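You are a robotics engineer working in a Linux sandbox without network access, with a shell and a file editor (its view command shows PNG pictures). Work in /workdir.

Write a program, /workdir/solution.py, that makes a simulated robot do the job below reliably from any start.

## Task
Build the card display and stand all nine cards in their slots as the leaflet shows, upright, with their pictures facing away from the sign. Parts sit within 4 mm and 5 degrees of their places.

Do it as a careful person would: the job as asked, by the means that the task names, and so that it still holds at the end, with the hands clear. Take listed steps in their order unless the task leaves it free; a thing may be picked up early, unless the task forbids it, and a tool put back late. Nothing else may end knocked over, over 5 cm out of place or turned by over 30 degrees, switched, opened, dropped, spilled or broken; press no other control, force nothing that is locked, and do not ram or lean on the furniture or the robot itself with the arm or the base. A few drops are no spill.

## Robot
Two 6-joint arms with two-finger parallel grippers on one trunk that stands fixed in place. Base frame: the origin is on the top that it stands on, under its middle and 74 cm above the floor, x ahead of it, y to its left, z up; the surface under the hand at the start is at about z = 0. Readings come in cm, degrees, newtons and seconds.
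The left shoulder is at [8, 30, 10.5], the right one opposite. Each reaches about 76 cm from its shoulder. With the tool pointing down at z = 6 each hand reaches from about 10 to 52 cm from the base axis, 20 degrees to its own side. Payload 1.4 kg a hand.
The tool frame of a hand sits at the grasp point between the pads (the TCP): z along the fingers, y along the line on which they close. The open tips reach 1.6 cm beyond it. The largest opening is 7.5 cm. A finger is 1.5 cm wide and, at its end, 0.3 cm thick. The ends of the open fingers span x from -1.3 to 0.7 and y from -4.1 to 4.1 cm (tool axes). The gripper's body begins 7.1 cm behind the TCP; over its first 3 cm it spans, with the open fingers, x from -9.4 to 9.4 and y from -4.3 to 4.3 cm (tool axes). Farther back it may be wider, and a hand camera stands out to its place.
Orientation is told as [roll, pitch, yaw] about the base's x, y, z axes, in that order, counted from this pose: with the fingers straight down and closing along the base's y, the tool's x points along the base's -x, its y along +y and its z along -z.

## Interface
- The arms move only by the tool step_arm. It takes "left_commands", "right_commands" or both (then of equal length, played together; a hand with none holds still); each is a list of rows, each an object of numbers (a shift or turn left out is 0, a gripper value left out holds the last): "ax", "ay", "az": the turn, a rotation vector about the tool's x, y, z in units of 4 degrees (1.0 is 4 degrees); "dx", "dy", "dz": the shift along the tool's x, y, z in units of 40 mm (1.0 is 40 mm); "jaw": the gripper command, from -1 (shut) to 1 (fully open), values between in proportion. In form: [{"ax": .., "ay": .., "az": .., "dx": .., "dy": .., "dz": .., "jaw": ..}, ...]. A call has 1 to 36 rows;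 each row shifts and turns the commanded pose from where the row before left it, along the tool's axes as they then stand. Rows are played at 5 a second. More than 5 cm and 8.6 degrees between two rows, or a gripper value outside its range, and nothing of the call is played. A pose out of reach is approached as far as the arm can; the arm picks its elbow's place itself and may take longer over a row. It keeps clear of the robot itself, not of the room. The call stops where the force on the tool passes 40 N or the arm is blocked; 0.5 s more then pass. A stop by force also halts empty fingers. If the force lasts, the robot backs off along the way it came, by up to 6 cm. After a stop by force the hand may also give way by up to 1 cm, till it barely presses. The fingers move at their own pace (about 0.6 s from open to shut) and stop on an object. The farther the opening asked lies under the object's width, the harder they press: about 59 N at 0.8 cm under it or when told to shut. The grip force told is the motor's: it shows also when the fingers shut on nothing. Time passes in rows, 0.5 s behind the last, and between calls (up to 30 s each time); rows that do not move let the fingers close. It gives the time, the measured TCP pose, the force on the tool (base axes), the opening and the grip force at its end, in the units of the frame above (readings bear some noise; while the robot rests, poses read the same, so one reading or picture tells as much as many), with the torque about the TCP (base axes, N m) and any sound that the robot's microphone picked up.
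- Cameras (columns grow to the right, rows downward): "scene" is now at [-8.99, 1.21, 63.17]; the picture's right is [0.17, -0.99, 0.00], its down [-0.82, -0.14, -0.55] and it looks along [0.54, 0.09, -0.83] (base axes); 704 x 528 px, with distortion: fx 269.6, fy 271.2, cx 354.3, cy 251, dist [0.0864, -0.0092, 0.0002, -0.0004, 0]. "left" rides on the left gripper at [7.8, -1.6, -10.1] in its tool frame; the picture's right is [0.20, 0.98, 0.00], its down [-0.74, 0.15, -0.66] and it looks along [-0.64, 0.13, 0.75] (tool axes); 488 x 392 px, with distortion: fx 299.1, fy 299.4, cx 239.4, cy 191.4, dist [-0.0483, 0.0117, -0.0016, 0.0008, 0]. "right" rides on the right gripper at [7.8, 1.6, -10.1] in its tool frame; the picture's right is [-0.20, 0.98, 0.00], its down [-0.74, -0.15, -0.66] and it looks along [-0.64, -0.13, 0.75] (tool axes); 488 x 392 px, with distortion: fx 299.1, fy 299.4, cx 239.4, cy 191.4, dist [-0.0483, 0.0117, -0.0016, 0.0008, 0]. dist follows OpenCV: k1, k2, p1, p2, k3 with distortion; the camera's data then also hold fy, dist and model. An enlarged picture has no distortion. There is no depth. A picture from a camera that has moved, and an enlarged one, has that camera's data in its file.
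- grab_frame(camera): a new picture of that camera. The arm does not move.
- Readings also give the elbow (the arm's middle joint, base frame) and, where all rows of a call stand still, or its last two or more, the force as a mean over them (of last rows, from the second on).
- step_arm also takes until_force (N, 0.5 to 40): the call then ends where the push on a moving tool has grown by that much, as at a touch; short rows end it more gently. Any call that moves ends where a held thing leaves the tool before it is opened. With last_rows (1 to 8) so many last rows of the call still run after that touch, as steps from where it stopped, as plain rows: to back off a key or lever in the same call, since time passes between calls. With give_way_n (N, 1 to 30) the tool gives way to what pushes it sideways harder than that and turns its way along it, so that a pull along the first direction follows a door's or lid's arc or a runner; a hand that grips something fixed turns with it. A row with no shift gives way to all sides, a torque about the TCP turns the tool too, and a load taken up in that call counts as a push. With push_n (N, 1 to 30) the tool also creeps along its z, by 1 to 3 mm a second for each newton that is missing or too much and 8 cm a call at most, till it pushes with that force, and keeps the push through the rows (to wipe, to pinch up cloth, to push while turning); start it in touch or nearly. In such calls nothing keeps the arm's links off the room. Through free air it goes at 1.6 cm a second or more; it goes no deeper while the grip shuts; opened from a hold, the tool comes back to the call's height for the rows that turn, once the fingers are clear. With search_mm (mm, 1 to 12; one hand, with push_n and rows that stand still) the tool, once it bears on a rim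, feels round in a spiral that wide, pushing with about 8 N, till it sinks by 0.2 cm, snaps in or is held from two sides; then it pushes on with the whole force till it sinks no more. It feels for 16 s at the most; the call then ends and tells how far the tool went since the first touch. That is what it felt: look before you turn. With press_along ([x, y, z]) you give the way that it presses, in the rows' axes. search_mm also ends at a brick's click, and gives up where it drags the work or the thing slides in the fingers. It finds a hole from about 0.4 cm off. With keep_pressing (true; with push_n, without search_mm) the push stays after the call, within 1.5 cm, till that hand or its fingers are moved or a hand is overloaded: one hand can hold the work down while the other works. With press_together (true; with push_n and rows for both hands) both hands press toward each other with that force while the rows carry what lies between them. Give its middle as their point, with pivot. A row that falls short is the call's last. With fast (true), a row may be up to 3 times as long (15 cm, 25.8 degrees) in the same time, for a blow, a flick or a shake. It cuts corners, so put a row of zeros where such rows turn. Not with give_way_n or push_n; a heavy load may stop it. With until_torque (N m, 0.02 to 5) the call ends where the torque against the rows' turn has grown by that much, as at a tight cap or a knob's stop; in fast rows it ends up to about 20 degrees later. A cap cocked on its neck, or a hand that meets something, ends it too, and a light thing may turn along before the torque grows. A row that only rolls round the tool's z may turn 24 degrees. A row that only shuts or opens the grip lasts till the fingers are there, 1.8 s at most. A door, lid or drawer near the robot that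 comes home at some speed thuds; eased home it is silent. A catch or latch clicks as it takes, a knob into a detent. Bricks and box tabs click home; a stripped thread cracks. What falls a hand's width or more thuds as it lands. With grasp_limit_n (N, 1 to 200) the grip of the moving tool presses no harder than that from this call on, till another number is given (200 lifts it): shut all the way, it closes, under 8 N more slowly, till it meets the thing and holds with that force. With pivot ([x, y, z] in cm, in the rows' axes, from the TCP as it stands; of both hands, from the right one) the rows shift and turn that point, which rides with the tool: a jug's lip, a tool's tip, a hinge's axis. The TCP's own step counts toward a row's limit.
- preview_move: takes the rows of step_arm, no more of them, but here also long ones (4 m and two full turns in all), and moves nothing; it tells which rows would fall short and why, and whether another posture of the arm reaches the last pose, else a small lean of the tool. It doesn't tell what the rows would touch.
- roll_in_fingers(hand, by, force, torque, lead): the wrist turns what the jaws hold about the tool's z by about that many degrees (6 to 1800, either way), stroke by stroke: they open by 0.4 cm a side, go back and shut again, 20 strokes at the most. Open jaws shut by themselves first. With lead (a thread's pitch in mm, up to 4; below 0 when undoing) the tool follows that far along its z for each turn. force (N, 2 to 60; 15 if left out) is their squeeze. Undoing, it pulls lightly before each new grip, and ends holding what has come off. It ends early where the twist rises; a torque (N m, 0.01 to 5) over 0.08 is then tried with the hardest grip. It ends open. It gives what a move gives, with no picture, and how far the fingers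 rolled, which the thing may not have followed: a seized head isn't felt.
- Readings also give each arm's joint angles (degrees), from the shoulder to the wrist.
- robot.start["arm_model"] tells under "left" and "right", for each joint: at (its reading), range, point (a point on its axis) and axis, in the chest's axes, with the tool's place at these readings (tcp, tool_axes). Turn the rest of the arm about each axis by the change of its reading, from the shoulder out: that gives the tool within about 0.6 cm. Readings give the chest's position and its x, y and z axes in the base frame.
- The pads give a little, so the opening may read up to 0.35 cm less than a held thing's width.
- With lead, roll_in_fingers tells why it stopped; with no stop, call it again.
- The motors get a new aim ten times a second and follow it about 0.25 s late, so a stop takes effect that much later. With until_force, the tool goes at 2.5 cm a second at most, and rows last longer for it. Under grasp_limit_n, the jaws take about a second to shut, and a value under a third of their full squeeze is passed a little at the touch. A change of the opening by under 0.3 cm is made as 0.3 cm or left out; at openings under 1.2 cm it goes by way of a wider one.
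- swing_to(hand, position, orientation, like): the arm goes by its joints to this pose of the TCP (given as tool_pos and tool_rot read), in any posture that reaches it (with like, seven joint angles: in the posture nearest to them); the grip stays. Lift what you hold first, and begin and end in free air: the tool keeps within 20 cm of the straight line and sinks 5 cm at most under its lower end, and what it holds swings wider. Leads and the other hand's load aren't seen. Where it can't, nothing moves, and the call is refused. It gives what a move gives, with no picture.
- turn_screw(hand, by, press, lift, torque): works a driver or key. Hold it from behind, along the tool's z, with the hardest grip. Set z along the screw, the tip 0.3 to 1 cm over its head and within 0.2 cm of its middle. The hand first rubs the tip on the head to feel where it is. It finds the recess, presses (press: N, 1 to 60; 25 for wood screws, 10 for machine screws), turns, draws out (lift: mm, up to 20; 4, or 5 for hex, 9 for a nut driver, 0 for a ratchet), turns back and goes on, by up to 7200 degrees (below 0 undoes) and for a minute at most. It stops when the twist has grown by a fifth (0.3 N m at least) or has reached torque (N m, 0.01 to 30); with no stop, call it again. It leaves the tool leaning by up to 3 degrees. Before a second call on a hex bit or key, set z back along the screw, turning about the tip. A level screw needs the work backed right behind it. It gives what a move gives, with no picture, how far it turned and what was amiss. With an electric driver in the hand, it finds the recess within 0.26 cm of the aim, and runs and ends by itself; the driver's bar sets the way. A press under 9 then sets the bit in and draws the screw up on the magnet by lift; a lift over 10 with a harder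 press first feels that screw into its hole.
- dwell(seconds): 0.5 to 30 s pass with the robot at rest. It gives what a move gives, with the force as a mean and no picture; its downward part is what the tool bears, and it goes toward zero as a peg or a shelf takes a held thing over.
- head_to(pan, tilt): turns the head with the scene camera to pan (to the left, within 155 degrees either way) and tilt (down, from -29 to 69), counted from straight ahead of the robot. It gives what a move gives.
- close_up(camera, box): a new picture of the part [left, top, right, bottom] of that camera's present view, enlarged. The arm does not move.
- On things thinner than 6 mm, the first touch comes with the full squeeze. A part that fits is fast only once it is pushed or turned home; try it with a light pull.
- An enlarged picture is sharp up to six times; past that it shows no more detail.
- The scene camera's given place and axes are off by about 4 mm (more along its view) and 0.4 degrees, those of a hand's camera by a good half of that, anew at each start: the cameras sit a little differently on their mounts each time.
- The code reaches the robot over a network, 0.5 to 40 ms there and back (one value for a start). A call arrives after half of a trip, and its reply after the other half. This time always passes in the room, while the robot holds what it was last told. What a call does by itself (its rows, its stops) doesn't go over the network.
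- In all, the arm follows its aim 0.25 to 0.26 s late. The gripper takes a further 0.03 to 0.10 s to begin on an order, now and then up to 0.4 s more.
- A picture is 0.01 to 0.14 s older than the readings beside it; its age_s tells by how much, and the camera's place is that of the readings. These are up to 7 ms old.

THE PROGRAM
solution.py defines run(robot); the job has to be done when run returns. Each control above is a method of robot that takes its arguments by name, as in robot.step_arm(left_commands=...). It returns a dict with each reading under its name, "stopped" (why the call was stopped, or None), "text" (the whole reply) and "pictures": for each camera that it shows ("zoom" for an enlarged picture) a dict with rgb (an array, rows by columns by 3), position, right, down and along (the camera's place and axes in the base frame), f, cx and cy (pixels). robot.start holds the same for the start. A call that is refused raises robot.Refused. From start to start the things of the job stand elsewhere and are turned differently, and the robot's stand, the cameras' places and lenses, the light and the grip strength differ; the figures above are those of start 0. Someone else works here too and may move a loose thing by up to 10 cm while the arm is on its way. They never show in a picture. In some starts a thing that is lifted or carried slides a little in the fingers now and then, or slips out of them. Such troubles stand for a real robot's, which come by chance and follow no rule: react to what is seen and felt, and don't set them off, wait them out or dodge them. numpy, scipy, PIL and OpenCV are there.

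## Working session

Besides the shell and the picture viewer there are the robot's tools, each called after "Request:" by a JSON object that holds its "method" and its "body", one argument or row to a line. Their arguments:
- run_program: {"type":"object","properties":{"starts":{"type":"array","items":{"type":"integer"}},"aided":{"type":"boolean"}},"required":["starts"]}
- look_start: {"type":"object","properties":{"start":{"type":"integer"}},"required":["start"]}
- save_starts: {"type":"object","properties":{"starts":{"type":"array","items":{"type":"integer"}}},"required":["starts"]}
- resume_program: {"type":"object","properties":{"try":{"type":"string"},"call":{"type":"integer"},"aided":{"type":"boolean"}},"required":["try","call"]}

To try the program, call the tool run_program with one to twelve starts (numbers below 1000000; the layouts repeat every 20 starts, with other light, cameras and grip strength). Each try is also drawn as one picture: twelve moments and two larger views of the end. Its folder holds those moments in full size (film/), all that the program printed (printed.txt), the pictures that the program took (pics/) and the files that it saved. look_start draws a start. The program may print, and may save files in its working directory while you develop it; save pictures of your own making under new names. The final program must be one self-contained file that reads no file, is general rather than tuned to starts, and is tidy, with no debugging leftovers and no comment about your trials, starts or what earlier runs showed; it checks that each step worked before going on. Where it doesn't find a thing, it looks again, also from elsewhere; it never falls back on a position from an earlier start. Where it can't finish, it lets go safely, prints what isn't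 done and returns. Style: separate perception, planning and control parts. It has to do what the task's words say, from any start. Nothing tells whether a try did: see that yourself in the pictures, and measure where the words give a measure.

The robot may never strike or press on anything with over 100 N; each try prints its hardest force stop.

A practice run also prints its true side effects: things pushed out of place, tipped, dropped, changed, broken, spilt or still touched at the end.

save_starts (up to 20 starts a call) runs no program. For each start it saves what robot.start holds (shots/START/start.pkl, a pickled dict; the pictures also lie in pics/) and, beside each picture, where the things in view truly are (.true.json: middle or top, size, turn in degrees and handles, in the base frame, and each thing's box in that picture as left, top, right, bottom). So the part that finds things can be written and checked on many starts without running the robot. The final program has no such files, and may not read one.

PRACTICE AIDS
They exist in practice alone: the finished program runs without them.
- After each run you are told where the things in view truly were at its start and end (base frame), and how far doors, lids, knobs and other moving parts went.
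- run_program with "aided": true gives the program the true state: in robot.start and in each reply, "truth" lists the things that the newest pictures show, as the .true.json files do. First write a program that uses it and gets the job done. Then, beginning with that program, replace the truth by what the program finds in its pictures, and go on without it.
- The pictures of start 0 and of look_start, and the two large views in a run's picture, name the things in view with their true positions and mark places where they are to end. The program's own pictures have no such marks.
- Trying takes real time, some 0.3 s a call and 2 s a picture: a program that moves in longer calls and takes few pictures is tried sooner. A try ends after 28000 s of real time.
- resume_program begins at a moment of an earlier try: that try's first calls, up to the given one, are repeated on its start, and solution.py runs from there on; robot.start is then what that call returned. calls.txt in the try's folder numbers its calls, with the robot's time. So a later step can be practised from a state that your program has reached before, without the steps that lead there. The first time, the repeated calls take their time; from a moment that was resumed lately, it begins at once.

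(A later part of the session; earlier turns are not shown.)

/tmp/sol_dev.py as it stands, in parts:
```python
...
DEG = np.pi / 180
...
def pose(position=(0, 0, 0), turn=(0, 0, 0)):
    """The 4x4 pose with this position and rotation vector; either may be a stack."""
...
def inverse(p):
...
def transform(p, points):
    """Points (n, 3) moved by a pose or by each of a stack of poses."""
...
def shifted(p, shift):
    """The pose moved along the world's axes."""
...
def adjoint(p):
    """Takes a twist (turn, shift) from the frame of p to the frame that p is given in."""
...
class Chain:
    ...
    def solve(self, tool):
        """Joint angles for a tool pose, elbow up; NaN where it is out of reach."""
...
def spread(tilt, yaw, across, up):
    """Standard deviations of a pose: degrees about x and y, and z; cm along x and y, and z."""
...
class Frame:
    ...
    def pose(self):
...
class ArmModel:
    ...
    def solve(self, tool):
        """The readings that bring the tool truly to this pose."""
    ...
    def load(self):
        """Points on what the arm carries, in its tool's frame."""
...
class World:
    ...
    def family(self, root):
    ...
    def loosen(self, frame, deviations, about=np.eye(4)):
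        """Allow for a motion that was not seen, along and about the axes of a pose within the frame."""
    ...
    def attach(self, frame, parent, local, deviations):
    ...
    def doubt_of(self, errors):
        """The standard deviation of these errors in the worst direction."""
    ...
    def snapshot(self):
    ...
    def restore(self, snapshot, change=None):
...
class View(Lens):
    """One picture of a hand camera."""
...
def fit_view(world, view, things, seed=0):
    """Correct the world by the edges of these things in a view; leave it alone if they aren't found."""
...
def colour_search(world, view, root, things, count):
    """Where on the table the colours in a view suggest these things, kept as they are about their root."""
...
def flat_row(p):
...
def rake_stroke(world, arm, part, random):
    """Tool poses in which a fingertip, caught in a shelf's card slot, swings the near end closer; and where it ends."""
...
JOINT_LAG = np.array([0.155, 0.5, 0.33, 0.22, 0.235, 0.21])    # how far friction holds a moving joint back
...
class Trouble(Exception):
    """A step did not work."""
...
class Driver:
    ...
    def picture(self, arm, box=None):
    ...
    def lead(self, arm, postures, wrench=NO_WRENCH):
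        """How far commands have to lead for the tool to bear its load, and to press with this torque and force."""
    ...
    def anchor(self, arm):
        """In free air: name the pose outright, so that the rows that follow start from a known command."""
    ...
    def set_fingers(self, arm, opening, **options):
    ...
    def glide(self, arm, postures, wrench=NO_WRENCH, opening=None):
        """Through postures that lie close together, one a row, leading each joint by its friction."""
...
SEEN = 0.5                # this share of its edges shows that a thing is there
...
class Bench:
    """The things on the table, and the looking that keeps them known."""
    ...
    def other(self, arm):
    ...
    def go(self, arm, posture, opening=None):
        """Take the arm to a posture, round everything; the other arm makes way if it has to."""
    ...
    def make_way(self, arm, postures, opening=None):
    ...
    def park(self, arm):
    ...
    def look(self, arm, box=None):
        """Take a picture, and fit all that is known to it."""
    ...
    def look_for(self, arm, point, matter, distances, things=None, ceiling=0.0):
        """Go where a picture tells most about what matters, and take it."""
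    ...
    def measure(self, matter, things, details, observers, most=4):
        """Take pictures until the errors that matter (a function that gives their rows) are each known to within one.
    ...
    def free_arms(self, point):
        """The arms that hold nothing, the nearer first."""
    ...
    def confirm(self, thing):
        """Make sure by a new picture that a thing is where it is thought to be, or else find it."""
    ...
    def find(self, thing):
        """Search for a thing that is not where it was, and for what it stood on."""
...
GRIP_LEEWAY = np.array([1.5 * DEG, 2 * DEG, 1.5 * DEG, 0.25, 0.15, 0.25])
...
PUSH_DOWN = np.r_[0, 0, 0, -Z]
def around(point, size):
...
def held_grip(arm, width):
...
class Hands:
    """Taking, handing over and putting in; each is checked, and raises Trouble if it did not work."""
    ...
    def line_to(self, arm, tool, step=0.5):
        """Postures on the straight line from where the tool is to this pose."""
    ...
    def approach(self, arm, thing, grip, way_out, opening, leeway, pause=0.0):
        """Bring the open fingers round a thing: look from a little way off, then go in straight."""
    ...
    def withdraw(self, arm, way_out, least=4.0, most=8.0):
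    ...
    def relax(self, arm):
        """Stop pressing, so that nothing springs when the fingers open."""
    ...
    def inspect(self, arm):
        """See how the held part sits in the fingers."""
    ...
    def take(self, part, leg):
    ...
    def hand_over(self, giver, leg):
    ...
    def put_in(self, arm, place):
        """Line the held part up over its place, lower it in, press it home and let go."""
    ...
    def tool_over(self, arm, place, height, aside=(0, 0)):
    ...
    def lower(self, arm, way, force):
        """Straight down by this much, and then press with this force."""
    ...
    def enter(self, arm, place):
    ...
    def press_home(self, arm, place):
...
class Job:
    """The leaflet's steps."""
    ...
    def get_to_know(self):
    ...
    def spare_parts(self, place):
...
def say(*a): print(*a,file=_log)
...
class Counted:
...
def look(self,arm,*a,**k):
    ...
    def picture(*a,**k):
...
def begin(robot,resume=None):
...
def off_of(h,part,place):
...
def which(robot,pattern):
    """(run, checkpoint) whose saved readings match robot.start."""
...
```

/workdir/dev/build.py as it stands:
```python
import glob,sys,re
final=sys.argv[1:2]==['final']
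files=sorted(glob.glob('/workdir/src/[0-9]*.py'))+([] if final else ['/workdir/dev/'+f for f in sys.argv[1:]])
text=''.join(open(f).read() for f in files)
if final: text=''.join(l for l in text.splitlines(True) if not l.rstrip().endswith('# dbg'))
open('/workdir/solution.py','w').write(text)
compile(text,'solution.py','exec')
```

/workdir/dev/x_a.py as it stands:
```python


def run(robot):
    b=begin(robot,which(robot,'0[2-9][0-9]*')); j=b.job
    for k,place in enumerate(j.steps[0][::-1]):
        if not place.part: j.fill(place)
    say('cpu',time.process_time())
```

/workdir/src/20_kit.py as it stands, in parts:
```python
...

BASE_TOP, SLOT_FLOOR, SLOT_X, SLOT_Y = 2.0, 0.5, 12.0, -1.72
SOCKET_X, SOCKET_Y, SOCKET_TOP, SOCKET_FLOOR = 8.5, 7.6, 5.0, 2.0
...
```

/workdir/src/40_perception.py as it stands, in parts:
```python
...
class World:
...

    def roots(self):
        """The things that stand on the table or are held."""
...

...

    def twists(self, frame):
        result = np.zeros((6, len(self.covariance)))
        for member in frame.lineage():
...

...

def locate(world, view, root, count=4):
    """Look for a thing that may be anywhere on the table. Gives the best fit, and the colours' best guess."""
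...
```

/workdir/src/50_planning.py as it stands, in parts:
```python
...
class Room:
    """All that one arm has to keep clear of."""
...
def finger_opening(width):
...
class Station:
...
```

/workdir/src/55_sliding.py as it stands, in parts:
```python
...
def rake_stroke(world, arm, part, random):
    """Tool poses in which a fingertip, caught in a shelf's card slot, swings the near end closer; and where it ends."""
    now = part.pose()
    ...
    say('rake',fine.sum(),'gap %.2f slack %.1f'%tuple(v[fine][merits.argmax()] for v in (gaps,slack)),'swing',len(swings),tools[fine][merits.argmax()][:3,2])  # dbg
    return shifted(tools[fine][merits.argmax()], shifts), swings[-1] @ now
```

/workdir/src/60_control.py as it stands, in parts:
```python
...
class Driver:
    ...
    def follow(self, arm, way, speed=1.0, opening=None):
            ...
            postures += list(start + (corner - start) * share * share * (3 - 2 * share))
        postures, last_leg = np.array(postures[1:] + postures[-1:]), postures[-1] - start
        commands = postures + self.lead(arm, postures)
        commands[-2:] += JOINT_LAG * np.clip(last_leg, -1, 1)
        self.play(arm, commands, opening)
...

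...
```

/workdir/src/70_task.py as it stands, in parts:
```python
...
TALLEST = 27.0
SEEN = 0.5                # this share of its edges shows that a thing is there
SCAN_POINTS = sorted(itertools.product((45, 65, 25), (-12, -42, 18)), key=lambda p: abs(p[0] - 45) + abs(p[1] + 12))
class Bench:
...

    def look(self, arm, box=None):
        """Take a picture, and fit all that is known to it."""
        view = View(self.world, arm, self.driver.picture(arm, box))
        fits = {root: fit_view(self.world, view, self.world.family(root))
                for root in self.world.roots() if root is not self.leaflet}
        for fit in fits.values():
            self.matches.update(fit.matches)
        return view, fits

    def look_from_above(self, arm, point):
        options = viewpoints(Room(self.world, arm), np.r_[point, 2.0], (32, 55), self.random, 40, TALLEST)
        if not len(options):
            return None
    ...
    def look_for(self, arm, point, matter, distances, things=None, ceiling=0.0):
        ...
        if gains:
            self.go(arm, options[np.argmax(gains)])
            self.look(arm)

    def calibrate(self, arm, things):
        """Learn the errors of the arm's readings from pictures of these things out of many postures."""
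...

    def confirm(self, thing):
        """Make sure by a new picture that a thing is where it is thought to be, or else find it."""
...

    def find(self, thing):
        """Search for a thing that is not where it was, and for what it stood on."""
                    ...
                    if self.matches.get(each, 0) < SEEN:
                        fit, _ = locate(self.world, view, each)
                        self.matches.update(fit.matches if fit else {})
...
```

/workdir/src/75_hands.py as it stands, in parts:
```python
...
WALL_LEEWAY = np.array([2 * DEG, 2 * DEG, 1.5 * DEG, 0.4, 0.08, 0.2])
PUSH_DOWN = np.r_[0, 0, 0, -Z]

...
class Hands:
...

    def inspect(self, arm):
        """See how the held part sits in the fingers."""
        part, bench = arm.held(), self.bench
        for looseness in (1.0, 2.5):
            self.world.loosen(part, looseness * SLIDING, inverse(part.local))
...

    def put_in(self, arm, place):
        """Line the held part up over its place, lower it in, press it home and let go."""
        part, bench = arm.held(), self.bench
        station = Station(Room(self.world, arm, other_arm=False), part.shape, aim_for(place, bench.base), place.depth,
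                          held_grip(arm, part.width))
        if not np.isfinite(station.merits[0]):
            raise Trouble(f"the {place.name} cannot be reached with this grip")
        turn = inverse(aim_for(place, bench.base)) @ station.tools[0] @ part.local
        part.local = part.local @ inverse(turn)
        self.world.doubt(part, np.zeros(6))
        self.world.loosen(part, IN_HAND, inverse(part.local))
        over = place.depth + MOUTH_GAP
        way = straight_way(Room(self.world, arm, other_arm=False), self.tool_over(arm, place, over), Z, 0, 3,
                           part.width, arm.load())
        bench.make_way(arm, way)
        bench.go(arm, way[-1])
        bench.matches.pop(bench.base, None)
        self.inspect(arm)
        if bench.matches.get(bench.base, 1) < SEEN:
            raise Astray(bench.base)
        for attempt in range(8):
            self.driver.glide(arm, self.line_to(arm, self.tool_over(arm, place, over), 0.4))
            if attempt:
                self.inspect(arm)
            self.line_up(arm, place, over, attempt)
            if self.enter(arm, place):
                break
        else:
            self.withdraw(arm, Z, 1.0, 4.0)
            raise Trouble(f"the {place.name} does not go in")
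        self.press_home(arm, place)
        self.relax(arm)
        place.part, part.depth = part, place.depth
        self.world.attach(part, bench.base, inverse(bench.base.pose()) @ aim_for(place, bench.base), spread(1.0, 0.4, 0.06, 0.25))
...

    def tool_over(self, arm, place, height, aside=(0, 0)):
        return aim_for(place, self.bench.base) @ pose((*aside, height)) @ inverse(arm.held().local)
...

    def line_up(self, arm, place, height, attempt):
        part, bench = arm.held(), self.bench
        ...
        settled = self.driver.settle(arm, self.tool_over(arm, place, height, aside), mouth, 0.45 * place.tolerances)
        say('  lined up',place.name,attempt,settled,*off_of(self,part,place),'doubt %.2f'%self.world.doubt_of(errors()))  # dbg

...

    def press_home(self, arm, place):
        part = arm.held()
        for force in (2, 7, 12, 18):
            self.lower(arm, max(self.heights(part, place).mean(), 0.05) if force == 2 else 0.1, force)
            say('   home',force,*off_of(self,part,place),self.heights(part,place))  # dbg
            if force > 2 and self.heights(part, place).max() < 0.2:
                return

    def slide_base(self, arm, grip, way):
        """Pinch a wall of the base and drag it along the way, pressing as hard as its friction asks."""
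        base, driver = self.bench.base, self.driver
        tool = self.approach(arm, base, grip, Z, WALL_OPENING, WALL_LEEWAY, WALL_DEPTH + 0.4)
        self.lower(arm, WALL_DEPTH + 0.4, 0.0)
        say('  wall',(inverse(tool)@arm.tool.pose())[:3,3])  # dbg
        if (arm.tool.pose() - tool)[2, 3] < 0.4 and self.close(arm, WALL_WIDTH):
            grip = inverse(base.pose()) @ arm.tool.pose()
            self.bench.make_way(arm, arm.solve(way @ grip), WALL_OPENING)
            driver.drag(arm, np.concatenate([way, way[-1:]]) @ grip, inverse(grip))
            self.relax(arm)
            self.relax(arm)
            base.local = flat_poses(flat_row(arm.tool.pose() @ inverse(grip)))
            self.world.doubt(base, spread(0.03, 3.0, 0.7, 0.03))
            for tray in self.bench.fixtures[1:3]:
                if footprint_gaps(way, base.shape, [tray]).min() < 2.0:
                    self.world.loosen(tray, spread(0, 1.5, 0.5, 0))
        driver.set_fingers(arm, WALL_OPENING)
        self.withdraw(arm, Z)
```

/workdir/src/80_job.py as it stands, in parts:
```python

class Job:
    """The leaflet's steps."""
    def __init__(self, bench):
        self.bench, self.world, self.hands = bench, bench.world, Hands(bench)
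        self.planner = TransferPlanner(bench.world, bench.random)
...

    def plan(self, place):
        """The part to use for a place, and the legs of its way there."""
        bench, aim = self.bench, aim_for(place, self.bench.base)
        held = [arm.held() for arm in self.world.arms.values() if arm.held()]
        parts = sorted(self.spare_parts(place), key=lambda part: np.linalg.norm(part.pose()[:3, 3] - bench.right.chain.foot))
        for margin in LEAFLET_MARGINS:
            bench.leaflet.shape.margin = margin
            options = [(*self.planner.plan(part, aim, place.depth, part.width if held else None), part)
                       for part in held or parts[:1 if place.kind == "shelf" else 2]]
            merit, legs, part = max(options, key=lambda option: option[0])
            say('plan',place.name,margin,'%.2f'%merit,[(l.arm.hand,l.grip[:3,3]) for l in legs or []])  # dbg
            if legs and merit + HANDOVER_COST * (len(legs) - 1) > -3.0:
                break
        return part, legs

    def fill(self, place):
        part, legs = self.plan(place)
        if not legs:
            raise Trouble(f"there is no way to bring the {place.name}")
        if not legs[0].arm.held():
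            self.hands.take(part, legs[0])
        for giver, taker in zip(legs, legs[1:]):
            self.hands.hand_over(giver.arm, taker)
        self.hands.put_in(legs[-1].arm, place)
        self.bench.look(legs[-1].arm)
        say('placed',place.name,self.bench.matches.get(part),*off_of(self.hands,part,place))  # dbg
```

```bash
cd /workdir; cat > dev/ed.py <<'E'
import glob
def sub(name,a,b,n=1):
    f=glob.glob('/workdir/src/%s*'%name)[0] if name[0].isdigit() else name
    s=open(f).read(); assert a in s,(f,a); open(f,'w').write(s.replace(a,b) if n==0 else s.replace(a,b,n))
def between(name,a,b,new):
    """replace from the start of a up to (not including) b; b=None -> end of file"""
    f=glob.glob('/workdir/src/%s*'%name)[0] if name[0].isdigit() else name
    s=open(f).read(); i=s.index(a); j=len(s) if b is None else s.index(b,i+1); open(f,'w').write(s[:i]+new+s[j:])
E
cd dev; python3 - <<'E'
from ed import *
sub('20','BASE_TOP, SLOT_FLOOR, SLOT_X, SLOT_Y = 2.0, 0.5,','BASE_TOP, SLOT_FLOOR, SLOT_X, SLOT_Y = 2.0, 0.6,')
sub('60','''        postures, last_leg = np.array(postures[1:] + postures[-1:]), postures[-1] - start
        commands = postures + self.lead(arm, postures)
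        commands[-2:] += JOINT_LAG''','''        postures, last_leg = np.array(postures[1:] + 2 * postures[-1:]), postures[-1] - start
        commands = postures + self.lead(arm, postures)
        commands[-3:] += JOINT_LAG''')
between('70','    def look(self, arm, box=None):','    def look_from_above','''    def look(self, arm, box=None):
        """Take a picture, and fit all that is known to it."""
        view = View(self.world, arm, self.driver.picture(arm, box))
        fits = {root: fit_view(self.world, view, self.world.family(root))
                for root in self.world.roots() if root is not self.leaflet}
        for root, fit in fits.items():
            if not fit.good and fit.total > 60 and root.parent is None:
                fits[root] = best_fit(self.world, view, root, [root.local], NUDGED, 0.7) or fit
            self.matches.update(fits[root].matches)
        return view, fits

''')
sub('70','SEEN = 0.5 ','NUDGED = spread(0, 2.0, 0.7, 0)\nSEEN = 0.5 ')
between('40','def locate(',None,'''def best_fit(world, view, thing, guesses, deviations, least=0.6):
    """Try a thing at each of these local poses, and keep the one that fits the view best, if any does."""
    before, things = world.snapshot(), world.family(thing)
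    best, best_state, best_merit = None, before, 0.0
    for guess in guesses:
        thing.local = guess
        world.loosen(thing, deviations)
        fit = fit_view(world, view, things)
        merit = fit.total * (fit.overall - 0.45)
        if fit.good and fit.total > 40 and fit.overall > least and merit > best_merit:
            best, best_state, best_merit = fit, world.snapshot(), merit
        world.restore(before)
    world.restore(best_state)
    return best


def locate(world, view, thing, count=4):
    """Look for a thing that may be anywhere on the table. Gives its fit, if it is found."""
    guesses = colour_search(world, view, thing, world.family(thing), count)
    before, parent, known = world.snapshot(), thing.parent, thing.known
    thing.known = True
    world.attach(thing, None, thing.pose(), np.zeros(6))
    fit = best_fit(world, view, thing, [guess for guess, score in guesses if score > 0.6 * guesses[0][1]],
                   spread(0.7 if thing.name == "leaflet" else 0.03, 3.5, 1.2, 0.03))
    if fit and fit.total > 60:
        return fit
    thing.parent, thing.known = parent, known
    world.restore(before)
    return None
''')
sub('70','fit, _ = locate(','fit = locate(')
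between('70','    def confirm(self, thing):','    def find(','''    def confirm(self, thing, guesses=(), deviations=NUDGED):
        """Make sure by a new picture that a thing is where it is thought to be, or at a guess, or else find it."""
        middle = transform(thing.pose(), thing.shape.skin).mean(0)
        rows = np.eye(len(self.world.covariance))[thing.unknowns] / spread(0.2, 0.2, 0.03, 0.03)[:, None]
        for arm in self.free_arms(middle)[:1] * 2:
            self.matches.pop(thing, None)
            view = self.look_for(arm, middle, rows, (22, 50), [thing], 8.0)
            if view and (len(guesses) or self.matches.get(thing, 0) < SEEN):
                fit = best_fit(self.world, view, thing, [thing.local, *guesses], deviations)
                self.matches[thing] = fit.matches.get(thing, 0) if fit else 0
            if self.matches.get(thing, 0) > SEEN:
                return
        self.find(thing)

''')
sub('70','''            self.go(arm, options[np.argmax(gains)])
            self.look(arm)
''','''            self.go(arm, options[np.argmax(gains)])
            return self.look(arm)[0]
        return None
''')
# hands
between('75','    def put_in(self','    def tool_over','''    def put_in(self, arm, place):
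        """Line the held part up over its place, lower it in, press it home and let go."""
        part, bench = arm.held(), self.bench
        station = Station(Room(self.world, arm, other_arm=False), part.shape, aim_for(place, bench.base), place.depth,
                          held_grip(arm, part.width))
        if not np.isfinite(station.merits[0]):
            raise Trouble(f"the {place.name} cannot be reached with this grip")
        self.world.relabel(part, inverse(station.tools[0] @ part.local) @ aim_for(place, bench.base))
        over = place.depth + MOUTH_GAP
        way = straight_way(Room(self.world, arm, other_arm=False), self.tool_over(arm, place, over), Z, 0, 3,
                           part.width, arm.load())
        bench.make_way(arm, way)
        bench.go(arm, way[-1])
        bench.matches.pop(bench.base, None)
        self.inspect(arm)
        if bench.matches.get(bench.base, 1) < SEEN:
            bench.confirm(bench.base)
        for attempt in range(8):
            self.driver.glide(arm, self.line_to(arm, self.tool_over(arm, place, over), 0.4))
            if attempt:
                self.inspect(arm)
            self.line_up(arm, place, over, attempt)
            if self.enter(arm, place) and self.press_home(arm, place):
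                break
        else:
            self.withdraw(arm, Z, place.depth + 1, place.depth + 4)
            raise Trouble(f"the {place.name} does not go in")
        place.part, part.depth = part, place.depth
        self.world.attach(part, bench.base, inverse(bench.base.pose()) @ aim_for(place, bench.base), SEATED)
        self.driver.set_fingers(arm, finger_opening(part.width))
        self.withdraw(arm, station.exits[0])

''')
between('75','    def line_up(self','        aside = ','''    def measure_against(self, arm, place, tolerances):
        """Look until it is known to within these tolerances how the held part stands to its place."""
        part, bench = arm.held(), self.bench
        mouth = aim_for(place, bench.base) @ pose(place.depth * Z)
        supports = [support.part if support else bench.base for support in place.supports]

        def errors():
            return np.vstack([self.world.errors(part, bench.base, mouth, tolerances)[:3]]
                             + [self.world.errors(part, support, mouth @ pose(end), tolerances)[3:] / np.sqrt(2)
                                for end, support in zip(place.ends, supports)])

        ends = transform(mouth, place.ends)
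        details = [np.vstack([around(end, 2.5) for end in ends] + [around(mouth[:3, 3] + 5 * Z, 2.5)])]
        details += [around(end, 3.0) for end in ends if np.linalg.norm(place.ends[0]) > 5]
        bench.measure(errors, [part] + self.world.family(bench.base), details, [bench.other(arm)])

    def line_up(self, arm, place, height, attempt):
        self.measure_against(arm, place, 0.3 * place.tolerances)
        mouth = aim_for(place, self.bench.base) @ pose(place.depth * Z)
''')
sub('75',"""*off_of(self,part,place),'doubt %.2f'%self.world.doubt_of(errors()))  # dbg""","""*off_of(self,arm.held(),place))  # dbg""")
between('75','    def press_home(self','    def slide_base','''    def press_home(self, arm, place):
        """Press the part down, ever harder until a picture shows that it is home or that it has missed its place."""
        part = arm.held()
        for force in (5, 12, 20):
            self.lower(arm, max(self.heights(part, place).mean(), 0.05), 2)
            self.lower(arm, 0.1, force)
            say('   home',force,*off_of(self,part,place),self.heights(part,place))  # dbg
            self.relax(arm)
            self.world.loosen(self.bench.base, 0.1 * NUDGED)
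            self.inspect(arm, 0.5)
            self.measure_against(arm, place, np.array([1, 1, 1, 1, 1, 0.12]))
            heights = self.heights(part, place)
            say('   seen',*off_of(self,part,place),heights)  # dbg
            if heights.min() < 0.25 and heights.max() < 0.5:
                return True
            if heights.max() > place.depth - 0.3:
                break
        return False

    def rake(self, arm, part, way, lies):
        """Swing a shelf closer with a fingertip in its card slot."""
        start = part.local
        tool = self.approach(arm, part, inverse(part.pose()) @ way[0], Z, 0.0, GRIP_LEEWAY, 0.4)
        self.lower(arm, 0.4, 3.0)
        self.driver.glide(arm, arm.solve(tool @ inverse(way[0]) @ way), 3.0 * PUSH_DOWN)
        self.withdraw(arm, Z, 2.5)
        guesses = inverse(part.parent.pose() if part.parent else np.eye(4)) @ lies
        part.local = guesses[-1]
        self.bench.confirm(part, guesses[:-3:5], spread(0, 3.0, 0.8, 0))
        say('  raked',flat_row(start)/[1,1,DEG],flat_row(part.local)/[1,1,DEG],flat_row(guesses[-1])/[1,1,DEG])  # dbg

''')
sub('55','return shifted(tools[fine][merits.argmax()], shifts), swings[-1] @ now','return shifted(tools[fine][merits.argmax()], shifts), swings @ now')
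sub('55','swings the near end closer; and where it ends.','swings the near end closer; and its poses.')
sub('75','''    def inspect(self, arm):
        """See how the held part sits in the fingers."""
        part, bench = arm.held(), self.bench
        for looseness in (1.0, 2.5):''','''    def inspect(self, arm, least_looseness=1.0):
        """See how the held part sits in the fingers."""
        part, bench = arm.held(), self.bench
        for looseness in (least_looseness, 2.5):''')
sub('75','PUSH_DOWN = ','SEATED = spread(1.0, 0.4, 0.06, 0.25)                                         # doubts about a part in its place\nPUSH_DOWN = ')
sub('40','''    def twists(self, frame):
        result''','''    def relabel(self, frame, turn):
        """Give a symmetric thing's frame another of its equal poses."""
        frame.local, change = frame.local @ turn, adjoint(inverse(turn))
        self.covariance[frame.unknowns] = change @ self.covariance[frame.unknowns]
        self.covariance[:, frame.unknowns] = self.covariance[:, frame.unknowns] @ change.T

    def twists(self, frame):
        result''')
between('80','    def plan(self, place):',None,'''    def plan(self, place):
        """The merit of the best way to fill a place, the legs of that way, and the part to use."""
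        bench, aim = self.bench, aim_for(place, self.bench.base)
        held = [arm.held() for arm in self.world.arms.values() if arm.held()]
        parts = sorted(self.spare_parts(place), key=lambda part: np.linalg.norm(part.pose()[:3, 3] - bench.right.chain.foot))
        options = [(*self.planner.plan(part, aim, place.depth, part.width if held else None), part)
                   for part in held or parts[:1 if place.kind == "shelf" else 2]]
        for m,l,p in options: say('plan',place.name,'%.2f'%m,[(l.arm.hand,l.grip[:3,3],l.grip[:3,2]) for l in l or []])  # dbg
        return max(options, key=lambda option: option[0])

    def fill(self, place):
        merit, legs, part = self.plan(place)
        for _ in range(3):
            if place.kind == "shelf" and merit < AWKWARD and part.parent not in self.world.tools():
                way, lies = rake_stroke(self.world, self.bench.right, part, self.bench.random)
                if way is not None:
                    self.hands.rake(self.bench.right, part, way, lies)
                    merit, legs, part = self.plan(place)
        if not legs:
            raise Trouble(f"there is no way to bring the {place.name}")
        if not legs[0].arm.held():
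            self.hands.take(part, legs[0])
        for giver, taker in zip(legs, legs[1:]):
            self.hands.hand_over(giver.arm, taker)
        self.hands.put_in(legs[-1].arm, place)
        self.bench.look(legs[-1].arm)
        say('placed',place.name,self.bench.matches.get(part),*off_of(self.hands,part,place))  # dbg

    def recover(self, trouble):
        say('TROUBLE',type(trouble).__name__,trouble)  # dbg
        for arm in self.world.arms.values():
            self.driver.anchor(arm)
        if isinstance(trouble, Astray) and trouble.thing.parent not in self.world.tools():
            self.bench.confirm(trouble.thing)

    def persist(self, action, *arguments):
        """Do a step, and deal with what goes wrong, until it has worked."""
        for _ in range(3):
            try:
                return action(*arguments)
            except Trouble as trouble:
                self.recover(trouble)
        return action(*arguments)

    def do(self):
        bench = self.bench
        if not bench.base.known:
            self.get_to_know()
        if not any(place.part for place in self.places):
            self.persist(self.set_base)
        for step in self.steps:
            for place in sorted(step, key=lambda place: -place.local[0, 3]):
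                if not place.part:
                    self.persist(self.fill, place)

    def undone(self):
        return [place.name for place in self.places if not place.part]


def run(robot):
    job = Job(Bench(robot))
    try:
        job.do()
    except Trouble as trouble:
        print(f"Giving up: {trouble}. Not done: {', '.join(job.undone())}.")
''')
sub('80','class Job:','AWKWARD = -3.2        # the merit of a way below which a shelf is first raked closer\n\n\nclass Job:')
sub('80','self.bench, self.world, self.hands = bench, bench.world, Hands(bench)','self.bench, self.world, self.driver, self.hands = bench, bench.world, bench.driver, Hands(bench)')
sub('40','    def roots(self):','''    def tools(self):
        return [arm.tool for arm in self.arms.values()]

    def roots(self):''')
open('x_a.py','w').write('''

def run(robot):
    import traceback
    b=begin(robot,which(robot,'[0-9]*') if robot.start['clock']>0 else None); j=b.job
    try: j.do()
    except Exception: say(traceback.format_exc()); print(traceback.format_exc()[-300:])
    say('cpu',time.process_time(),'undone',j.undone()); print('undone',len(j.undone()),j.undone()[:1])
    try:
        for a in b.world.arms.values():
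            if not a.held(): b.park(a)
    except Trouble: pass
''')
E
grep -n "relabel" -B3 -A3 ../src/75*
```

```text
125-                          held_grip(arm, part.width))
126-        if not np.isfinite(station.merits[0]):
127-            raise Trouble(f"the {place.name} cannot be reached with this grip")
128:        self.world.relabel(part, inverse(station.tools[0] @ part.local) @ aim_for(place, bench.base))
129-        over = place.depth + MOUTH_GAP
130-        way = straight_way(Room(self.world, arm, other_arm=False), self.tool_over(arm, place, over), Z, 0, 3,
131-                           part.width, arm.load())
```

```bash
cd /workdir/dev; python3 build.py x_common.py x_a.py; python3 -m pyflakes ../solution.py 2>/dev/null | head; df -h /workdir | tail -1; du -sh ../runs
```

```text
/dev/vda        252G  2.1G   80G   3% /
608M	../runs
```

Request:
{"method": "run_program", "body": {
  "starts": [1,2,3,4]
}}

```text
start 1: the program ran to its end; ended at 1201 s after 623 calls; force stops 0; side effects: blue greeting card is still touched; picture: runs/033_start1/film.png
truly, at the start (base frame, cm): display base middle [43.4, -8.4, 2.5], turned 133.0 degrees; stepped side middle [22.6, 22.3, 6.2], turned 135.0 degrees; sign post middle [10.3, 9.4, 10.5], turned 135.0 degrees; stepped side middle [19.7, 25.1, 6.2], turned 135.0 degrees; sign post middle [10.5, 15.6, 10.5], turned 135.0 degrees; display sign middle [61.3, -20.8, 2.8], turned -138.0 degrees; card shelf middle [74.3, -35.0, 1.3], turned -138.0 degrees; red tree card middle [24.7, 15.1, 5.0], turned 135.0 degrees; blue star card middle [29.1, 7.0, 5.0], turned 135.0 degrees; yellow bauble card middle [17.1, 7.5, 5.0], turned 135.0 degrees; card shelf middle [69.8, -30.1, 1.3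], turned -138.0 degrees; green heart card middle [36.7, 14.6, 5.0], turned 135.0 degrees; pink snowman card middle [28.6, 18.9, 5.0], turned 135.0 degrees; purple wreath card middle [32.9, 10.8, 5.0], turned 135.0 degrees; card shelf middle [65.4, -25.2, 1.3], turned -138.0 degrees; orange gift card middle [25.2, 3.2, 5.0], turned 135.0 degrees
truly, at the end (base frame, cm): display base middle [38.4, -15.1, 2.5], turned 54.0 degrees; stepped side middle [32.7, -25.9, 6.3], turned 54.0 degrees; sign post middle [37.4, -3.9, 12.2], turned 36.0 degrees; stepped side middle [46.8, -6.4, 6.3], turned 54.0 degrees; sign post middle [27.3, -17.6, 12.2], turned -23.0 degrees; display sign middle [32.5, -10.9, 21.9], turned 53.0 degrees; card shelf middle [36.1, -13.4, 10.8], turned -126.0 degrees; red tree card middle [24.5, 15.6, 5.0], turned 135.0 degrees; blue star card middle [28.8, 7.5, 6.3], turned 135.0 degrees; yellow bauble card middle [47.8, -13.1, 8.6], turned 55.0 degrees; card shelf middle [39.7, -16.1, 7.8], turned -126.0 degrees; green heart card middle [36.4, 15.2, 5.0], turned 135.0 degrees; pink snowman card middle [28.3, 19.5, 5.0], turned 135.0 degrees; purple wreath card middle [32.6, 11.3, 5.0], turned 135.0 degrees; card shelf middle [43.4, -18.8, 4.8], turned -126.0 degrees; orange gift card middle [25.0, 3.7, 5.0], turned 135.0 degrees
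egs[-1].arm, place)
    ~~~~~~~~~~~~~~~~~^^^^^^^^^^^^^^^^^^^^^
  File "solution.py", line 2204, in put_in
    bench.go(arm, way[-1])
    ~~~~~~~~^^^^^^^^^^^^^^
  File "solution.py", line 1940, in go
    raise Trouble(f"the {arm.hand} arm finds no way")
<run_path>.Trouble: the right arm finds no way

undone 8 ['red card']

start 2: the program ran to its end; ended at 1080 s after 572 calls; force stops 0; side effects: none; picture: runs/033_start2/film.png
truly, at the start (base frame, cm): display base middle [42.0, -10.4, 2.5], turned 139.0 degrees; stepped side middle [22.6, 22.3, 6.2], turned 135.0 degrees; sign post middle [10.3, 9.4, 10.5], turned 135.0 degrees; stepped side middle [19.7, 25.1, 6.2], turned 135.0 degrees; sign post middle [10.5, 15.6, 10.5], turned 135.0 degrees; display sign middle [61.3, -21.2, 2.8], turned -140.0 degrees; card shelf middle [73.7, -35.9, 1.3], turned -140.0 degrees; red tree card middle [24.7, 15.1, 5.0], turned 135.0 degrees; blue star card middle [29.1, 7.0, 5.0], turned 135.0 degrees; yellow bauble card middle [17.1, 7.5, 5.0], turned 135.0 degrees; card shelf middle [69.4, -30.8, 1.3], turned -140.0 degrees; green heart card middle [36.7, 14.6, 5.0], turned 135.0 degrees; pink snowman card middle [28.6, 18.9, 5.0], turned 135.0 degrees; purple wreath card middle [32.9, 10.8, 5.0], turned 135.0 degrees; card shelf middle [65.2, -25.8, 1.3], turned -140.0 degrees; orange gift card middle [25.2, 3.2, 5.0], turned 135.0 degrees
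truly, at the end (base frame, cm): display base middle [40.4, -15.9, 2.5], turned 55.0 degrees; stepped side middle [48.8, -7.1, 6.3], turned 55.0 degrees; sign post middle [38.9, -4.9, 12.2], turned 88.0 degrees; stepped side middle [34.8, -26.7, 6.3], turned 55.0 degrees; sign post middle [21.4, -7.7, 0.6], turned -61.0 degrees; display sign middle [33.5, -12.1, 20.3], turned 52.0 degrees; card shelf middle [38.2, -14.3, 10.8], turned -125.0 degrees; red tree card middle [24.6, 15.5, 5.0], turned 135.0 degrees; blue star card middle [29.0, 7.4, 5.0], turned 135.0 degrees; yellow bauble card middle [50.0, -13.9, 8.6], turned 54.0 degrees; card shelf middle [41.8, -16.9, 7.8], turned -125.0 degrees; green heart card middle [36.6, 15.1, 5.0], turned 135.0 degrees; pink snowman card middle [28.4, 19.3, 5.0], turned 135.0 degrees; purple wreath card middle [32.8, 11.2, 5.0], turned 135.0 degrees; card shelf middle [45.4, -19.5, 4.8], turned -126.0 degrees; orange gift card middle [25.2, 3.5, 5.0], turned 135.0 degrees
t, finger_opening(leg.width), GRIP_LEEWAY)
  File "solution.py", line 2112, in approach
    bench.go(arm, way[-1], opening)
    ~~~~~~~~^^^^^^^^^^^^^^^^^^^^^^^
  File "solution.py", line 1940, in go
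    raise Trouble(f"the {arm.hand} arm finds no way")
<run_path>.Trouble: the right arm finds no way

undone 8 ['red card']

start 3: the program ran to its end; ended at 483 s after 258 calls; force stops 0; side effects: display shelf1 is still touched; picture: runs/033_start3/film.png
truly, at the start (base frame, cm): display base middle [43.7, -9.5, 2.5], turned 136.0 degrees; stepped side middle [22.2, 22.7, 6.2], turned 141.0 degrees; sign post middle [11.3, 8.7, 10.5], turned 141.0 degrees; stepped side middle [19.1, 25.3, 6.2], turned 141.0 degrees; sign post middle [10.9, 14.9, 10.5], turned 141.0 degrees; display sign middle [59.2, -23.2, 2.8], turned -131.0 degrees; card shelf middle [73.7, -35.9, 1.3], turned -131.0 degrees; red tree card middle [25.1, 15.9, 5.0], turned 141.0 degrees; blue star card middle [30.2, 8.2, 5.0], turned 141.0 degrees; yellow bauble card middle [18.3, 7.5, 5.0], turned 141.0 degrees; card shelf middle [68.7, -31.6, 1.3], turned -131.0 degrees; green heart card middle [37.1, 16.6, 5.0], turned 141.0 degrees; pink snowman card middle [28.5, 20.1, 5.0], turned 141.0 degrees; purple wreath card middle [33.7, 12.4, 5.0], turned 141.0 degrees; card shelf middle [63.7, -27.2, 1.3], turned -131.0 degrees; orange gift card middle [26.8, 4.0, 5.0], turned 141.0 degrees
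truly, at the end (base frame, cm): display base middle [42.0, -17.0, 2.5], turned 52.0 degrees; stepped side middle [35.9, -27.4, 6.3], turned 52.0 degrees; sign post middle [11.0, 9.1, 10.5], turned 141.0 degrees; stepped side middle [50.7, -8.5, 6.3], turned 52.0 degrees; sign post middle [10.7, 15.3, 10.5], turned 141.0 degrees; display sign middle [59.3, -23.3, 2.8], turned -131.0 degrees; card shelf middle [73.7, -35.9, 1.3], turned -131.0 degrees; red tree card middle [24.9, 16.2, 5.0], turned 141.0 degrees; blue star card middle [30.0, 8.6, 5.0], turned 141.0 degrees; yellow bauble card middle [18.1, 7.9, 5.0], turned 141.0 degrees; card shelf middle [43.4, -17.8, 13.2], turned -128.0 degrees; green heart card middle [36.9, 16.9, 5.0], turned 141.0 degrees; pink snowman card middle [28.3, 20.4, 5.0], turned 141.0 degrees; purple wreath card middle [33.4, 12.8, 5.0], turned 141.0 degrees; card shelf middle [46.9, -20.8, 4.8], turned -128.0 degrees; orange gift card middle [26.6, 4.4, 5.0], turned 141.0 degrees
fill
    self.hands.put_in(legs[-1].arm, place)
    ~~~~~~~~~~~~~~~~~^^^^^^^^^^^^^^^^^^^^^
  File "solution.py", line 2206, in put_in
    self.inspect(arm)
    ~~~~~~~~~~~~^^^^^
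  File "solution.py", line 2170, in inspect
    raise Astray(part)
<run_path>.Astray: the shelf is not where it should be

undone 14 ['middle shelf']

start 4: the program ran to its end; ended at 486 s after 267 calls; force stops 0; side effects: none; picture: runs/033_start4/film.png
truly, at the start (base frame, cm): display base middle [45.9, -8.6, 2.5], turned 25.0 degrees; stepped side middle [22.6, 22.3, 6.2], turned 135.0 degrees; sign post middle [10.3, 9.4, 10.5], turned 135.0 degrees; stepped side middle [19.7, 25.1, 6.2], turned 135.0 degrees; sign post middle [10.5, 15.6, 10.5], turned 135.0 degrees; display sign middle [60.7, -23.0, 2.8], turned -138.0 degrees; card shelf middle [73.5, -37.3, 1.3], turned -138.0 degrees; red tree card middle [24.7, 15.1, 5.0], turned 135.0 degrees; blue star card middle [29.1, 7.0, 5.0], turned 135.0 degrees; yellow bauble card middle [17.1, 7.5, 5.0], turned 135.0 degrees; card shelf middle [69.1, -32.3, 1.3], turned -138.0 degrees; green heart card middle [36.7, 14.6, 5.0], turned 135.0 degrees; pink snowman card middle [28.6, 18.9, 5.0], turned 135.0 degrees; purple wreath card middle [32.9, 10.8, 5.0], turned 135.0 degrees; card shelf middle [64.7, -27.4, 1.3], turned -138.0 degrees; orange gift card middle [25.2, 3.2, 5.0], turned 135.0 degrees
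truly, at the end (base frame, cm): display base middle [37.1, -18.3, 2.5], turned 51.0 degrees; stepped side middle [45.9, -10.1, 6.3], turned 51.0 degrees; sign post middle [10.2, 9.4, 10.5], turned 135.0 degrees; stepped side middle [30.9, -28.8, 6.3], turned 51.0 degrees; sign post middle [10.5, 15.6, 10.5], turned 135.0 degrees; display sign middle [63.6, -23.0, 1.6], turned -138.0 degrees; card shelf middle [73.5, -37.3, 1.3], turned -138.0 degrees; red tree card middle [24.7, 15.1, 5.0], turned 135.0 degrees; blue star card middle [29.1, 7.0, 5.0], turned 135.0 degrees; yellow bauble card middle [17.1, 7.5, 5.0], turned 135.0 degrees; card shelf middle [69.1, -32.3, 1.3], turned -138.0 degrees; green heart card middle [36.7, 14.6, 5.0], turned 135.0 degrees; pink snowman card middle [28.6, 19.0, 5.0], turned 135.0 degrees; purple wreath card middle [32.9, 10.8, 5.0], turned 135.0 degrees; card shelf middle [65.0, -27.5, 1.3], turned -138.0 degrees; orange gift card middle [25.2, 3.2, 5.0], turned 135.0 degrees
ne 2149, in grasp
    tool = self.approach(arm, part, inverse(part.pose()) @ tool, way_out, finger_opening(leg.width), GRIP_LEEWAY)
  File "solution.py", line 2128, in approach
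    raise Trouble(f"something is in the way at the {thing.name}")
<run_path>.Trouble: something is in the way at the shelf

undone 15 ['front shelf']
```

```bash
cd /workdir; grep -v -e '^  \[' -e 'drag' -e doubt -e checkpoint -e '^> ' runs/033_start1/log.txt | sed 's/array//g; s/  */ /g' | cut -c1-170 | awk '/plan right post/{p=1} p' | head -120
```

```text
plan right post -0.80 [('right', ([ 0. , 0. , 17.5]), ([ 0.59, 0. , -0.81]))]
plan right post -0.81 [('right', ([ 0. , 0. , 17.5]), ([ 0.5 , 0. , -0.87]))]
 approach right post way 20 moved [ 0.01 -0.05 -0.02] match 0.7048723237479434
 closed 1.05 of 1.2
 in hand post 0.9543047876193606 [-0.09 -0.04 0.09] [-0.15 -2.74 0.1 ]
 in hand post 0.9642857142857143 [-0.03 -0.01 0.09] [ 0.05 1.72 -0.04]
 lined up right post 0 False [ 0.12 -0.09 3.59] [ 0.2 0.3 -0.9]
 enter 0 [ 0.1 -0.08 2.38] [ 0.2 0.7 -1.3] [-0.62 -0.62]
 home 5 [-0.14 0.19 -0.33] [ 0.7 1.6 -1.6] [-0.33 -0.33]
 in hand post 0.9520349204540253 [-0. -0. -0.] [-0.01 0.13 0.01]
 seen [-0.19 0.27 -0.22] [ 1.2 1.8 -1.9] [-0.22 -0.22]
placed right post 0.9674389888258541 [0.02 0.01 0.13] [0.4 0.1 0. ]
plan left post -0.82 [('right', ([ 0., 0., 15.]), ([ 0.59, 0. , -0.81]))]
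 approach right post way 20 moved [ 0.02 0.02 -0.02] match 0.8780487804878049
 closed 1.05 of 1.2
 in hand post 0.9310344827586207 [ 0. -0.02 0. ] [-0.07 -1. 0.05]
 in hand post 0.9921082198619843 [-0.2 -0.01 0.18] [-0.03 1.4 0.03]
 lined up left post 0 True [0.02 0.04 3.44] [-0.6 -0. -0.5]
 enter 0 [-0.04 0.2 2.47] [-0.6 0.3 -0.8] [-0.53 -0.53]
 home 5 [-0.09 0.09 -0.41] [-0.9 0.6 -1.8] [-0.41 -0.41]
 in hand post 0.8589210448593929 [ 0.03 -0. -0.02] [-0.01 0.12 0.01]
 seen [-0.03 -0.01 -0.33] [-1. 0.4 -2. ] [-0.33 -0.33]
placed left post 1.0 [-0.01 -0.01 0.11] [ 0.3 -0. -0. ]
plan sign -3.97 [('right', ([3. , 0. , 3.7]), ([-0.81, -0. , -0.59])), ('left', ([-3. , 0. , 2.2]), ([-0.5 , 0. , 0.87])), ('right', ([3. , 0. , 2.2]), ([ 0.5 , 0. , -0.8
 approach right sign way 18 moved [-0.01 -0.07 0.02] match 0.7903654889480488
 closed 2.15 of 2.2
 in hand sign 0.9559878158298406 [-0.24 -0.02 -0.07] [-0.65 -0.49 -0.21]
 in hand sign 0.742563298698199 [-0. -0. 0.01] [0.02 0.03 0.06]
 approach left sign way 20 moved [ 0.09 0.34 -0.02] match 0.7840954248721783
 closed 2.18 of 2.2
 in hand sign 0.8803089656109033 [-0.22 -0.01 -0.04] [ 0.22 -1.07 -0.03]
 in hand sign 0.7395228445529938 [ 0.07 -0. -0.05] [-0. -0.06 -0.01]
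 approach right sign way 20 moved [-0.13 -0.03 0.27] match 0.6783807534205762
 closed 2.15 of 2.2
 in hand sign 0.6366980504698869 [-0.24 -0.05 0.04] [-0.43 -0.18 -0.01]
 in hand sign 0.0 [ 0. -0. -0.] [-0. 0. 0.]
 in hand sign 0.5753796000669642 [-0.26 -0.01 0.14] [-0.04 0.07 0.11]
 lined up sign 0 True [-0.01 -0.01 3. ] [-0.2 -0.4 -0.1]
 enter 0 [ 0.05 -0.11 2.02] [-0.1 -0.4 -0.2] [-0.54 -0.43]
 enter 4 [-0.74 0.09 1.34] [ 0.6 2.2 -0.3] [-0.83 -1.49]
 enter 8 [-1.03 0.18 0.61] [ 1.1 4.3 -0.2] [-1.24 -2.53]
 home 5 [-0.47 -0.06 0.08] [ 0.6 2.9 -0.1] [ 0.51 -0.35]
 in hand sign 0.6041615945952279 [-0.21 0. 0.12] [-0.01 -0.08 -0.01]
 seen [-0.08 0.01 0.17] [ 0.7 2.4 -0.1] [ 0.53 -0.19]
 home 12 [-0. 0.08 -0.29] [0.8 2.7 0.1] [ 0.12 -0.69]
 in hand sign 0.5919187125705537 [-0.02 0. 0.07] [-0.02 -2.32 0.02]
 seen [ 0.16 -0.01 -0.28] [ 0.5 -0.2 -0. ] [-0.3 -0.25]
placed sign 0.745695637254154 [-0.01 -0.01 -0.1 ] [-0.4 0.9 -0.2]
plan yellow card -0.75 [('right', ([1.2, 0. , 7.3]), ([ 0.31, 0. , -0.95]))]
 approach right yellow card way 20 moved [ 0.01 0.01 -0. ] match 0.9464285714285714
 closed 0.16 of 0.24
 in hand yellow card 0.9817876648157835 [-0.4 -0.05 0.07] [-0. -0.52 0.22]
 in hand yellow card 0.750402715572944 [-0.03 -0.01 0.09] [-0.06 0.31 -0.03]
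 lined up yellow card 0 True [0.01 0.05 1.64] [-0. -0.2 0.3]
 enter 0 [-0.13 0.13 1.23] [-0. -0.3 0.3] [0.01 0.04]
 enter 4 [-0.19 0.14 1.16] [-0. -0.3 0.3] [-0.05 -0.03]
 enter 8 [-0.22 0.13 1.09] [-0.3 -0.2 0.4] [-0.11 -0.1 ]
 in hand yellow card 0.8527908297255635 [ 0. -0. -0.04] [ 0.01 -0.35 -0.01]
 lined up yellow card 1 True [-0.02 0.02 1.67] [-0.1 0.1 0.6]
 enter 0 [-0.19 0.12 1.25] [-0.2 -0.1 0.6] [0.04 0.05]
 enter 4 [-0.25 0.12 1.19] [-0.2 0.1 0.6] [-0.01 -0.02]
 enter 8 [-0.29 0.11 1.1 ] [-0.2 0.2 0.6] [-0.09 -0.11]
 in hand yellow card 0.8290161034092307 [ 0.01 -0. -0.04] [ 0.01 -0.44 0. ]
 lined up yellow card 2 False [-0.02 -0.15 1.57] [0. 0.5 0.5]
 enter 0 [-0.11 -0.09 1.29] [-0.2 0.2 0.5] [0.1 0.08]
 enter 4 [-0.19 -0.07 1.19] [-0.2 0.2 0.4] [ 0.01 -0.02]
 enter 8 [-0.21 -0.1 1.09] [-0.3 0.4 0.6] [-0.09 -0.13]
 in hand yellow card 0.7348894951865077 [0.01 0. 0.03] [-0.01 -0.04 -0. ]
 lined up yellow card 3 False [0.01 0.12 1.71] [0.7 0.6 0.3]
 enter 0 [-0.15 0.15 1.22] [0.6 0.5 0.2] [ 0.05 -0.01]
 enter 4 [-0.19 0.15 1.18] [0.6 0.5 0.3] [ 0.01 -0.05]
 enter 8 [-0.27 0.2 1.06] [0.6 0.7 0.3] [-0.1 -0.18]
 in hand yellow card 0.7347326278686523 [-0.01 0. -0.05] [ 0.01 -0.43 -0. ]
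 lined up yellow card 4 True [-0.13 -0.04 1.72] [0.1 0.4 0.5]
 enter 0 [-0.29 0.01 1.21] [0. 0.3 0.3] [ 0.03 -0.01]
 enter 4 [-0.35 0.08 1.13] [0.1 0.6 0.4] [-0.04 -0.11]
 enter 8 [-0.35 0.13 1.05] [0.1 0.6 0.5] [-0.12 -0.19]
 in hand yellow card 0.8258512703469023 [ 0.01 -0. 0.02] [-0.01 -0. 0.01]
 lined up yellow card 5 True [ 0.1 -0.09 1.75] [ 0.6 -0.2 0.4]
 enter 0 [-0.1 0.01 0.21] [1.1 0.7 0.3] [-0.95 -1.03]
 home 5 [-0.16 0.03 -0.02] [1.2 0.8 0.3] [ 0.03 -0.06]
 in hand yellow card 0.7310973798356405 [-0.01 -0. -0.03] [ 0. -0.42 0. ]
 seen [-0.11 -0.01 0.08] [1.2 0.3 0.3] [0.09 0.06]
placed yellow card 0.1675882353368452 [ 0. -0.07 0.08] [ 0.8 0.3 -0.1]
plan blue card -1.22 [('right', ([0. , 0. , 7.3]), ([ 0.1 , 0. , -0.99]))]
TROUBLE Trouble the right arm finds no way
plan blue card -1.22 [('right', ([0. , 0. , 7.3]), ([ 0.1 , 0. , -0.99]))]
TROUBLE Trouble the right arm finds no way
plan blue card -1.22 [('right', ([0. , 0. , 7.3]), ([ 0.1 , 0. , -0.99]))]
TROUBLE Trouble the right arm finds no way
plan blue card -1.22 [('right', ([0. , 0. , 7.3]), ([ 0.1 , 0. , -0.99]))]
 approach right blue card way 9 moved [ 0. -0.02 -0. ] match 0.8561993098594773
 closed 0.16 of 0.24
 in hand blue card 0.8156678564143631 [-0.18 -0.01 -0.24] [-0.14 0.38 0.55]
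Traceback (most recent call last):
 File "solution.py", line 2532, in run
 try: j.do()
 ~~~~^^
 File "solution.py", line 2415, in do
 self.persist(self.fill, place)
 ~~~~~~~~~~~~^^^^^^^^^^^^^^^^^^
 File "solution.py", line 2404, in persist
 return action(*arguments)
 File "solution.py", line 2510, in g
 say('>',name,'t=%.0f'%time.process_time()); r=f(self,*a,**k); b=self.bench
 ~^^^^^^^^^^^^^
 File "solution.py", line 2386, in fill
 self.hands.put_in(legs[-1].arm, place)
 ~~~~~~~~~~~~~~~~~^^^^^^^^^^^^^^^^^^^^^
 File "solution.py", line 2204, in put_in
 bench.go(arm, way[-1])
 ~~~~~~~~^^^^^^^^^^^^^^
 File "solution.py", line 1940, in go
 raise Trouble(f"the {arm.hand} arm finds no way")
<run_path>.Trouble: the right arm finds no way

cpu 83.408281722 undone ['red card', 'blue card', 'green card', 'pink card', 'purple card', 'orange card', 'teal card', 'black card']
```

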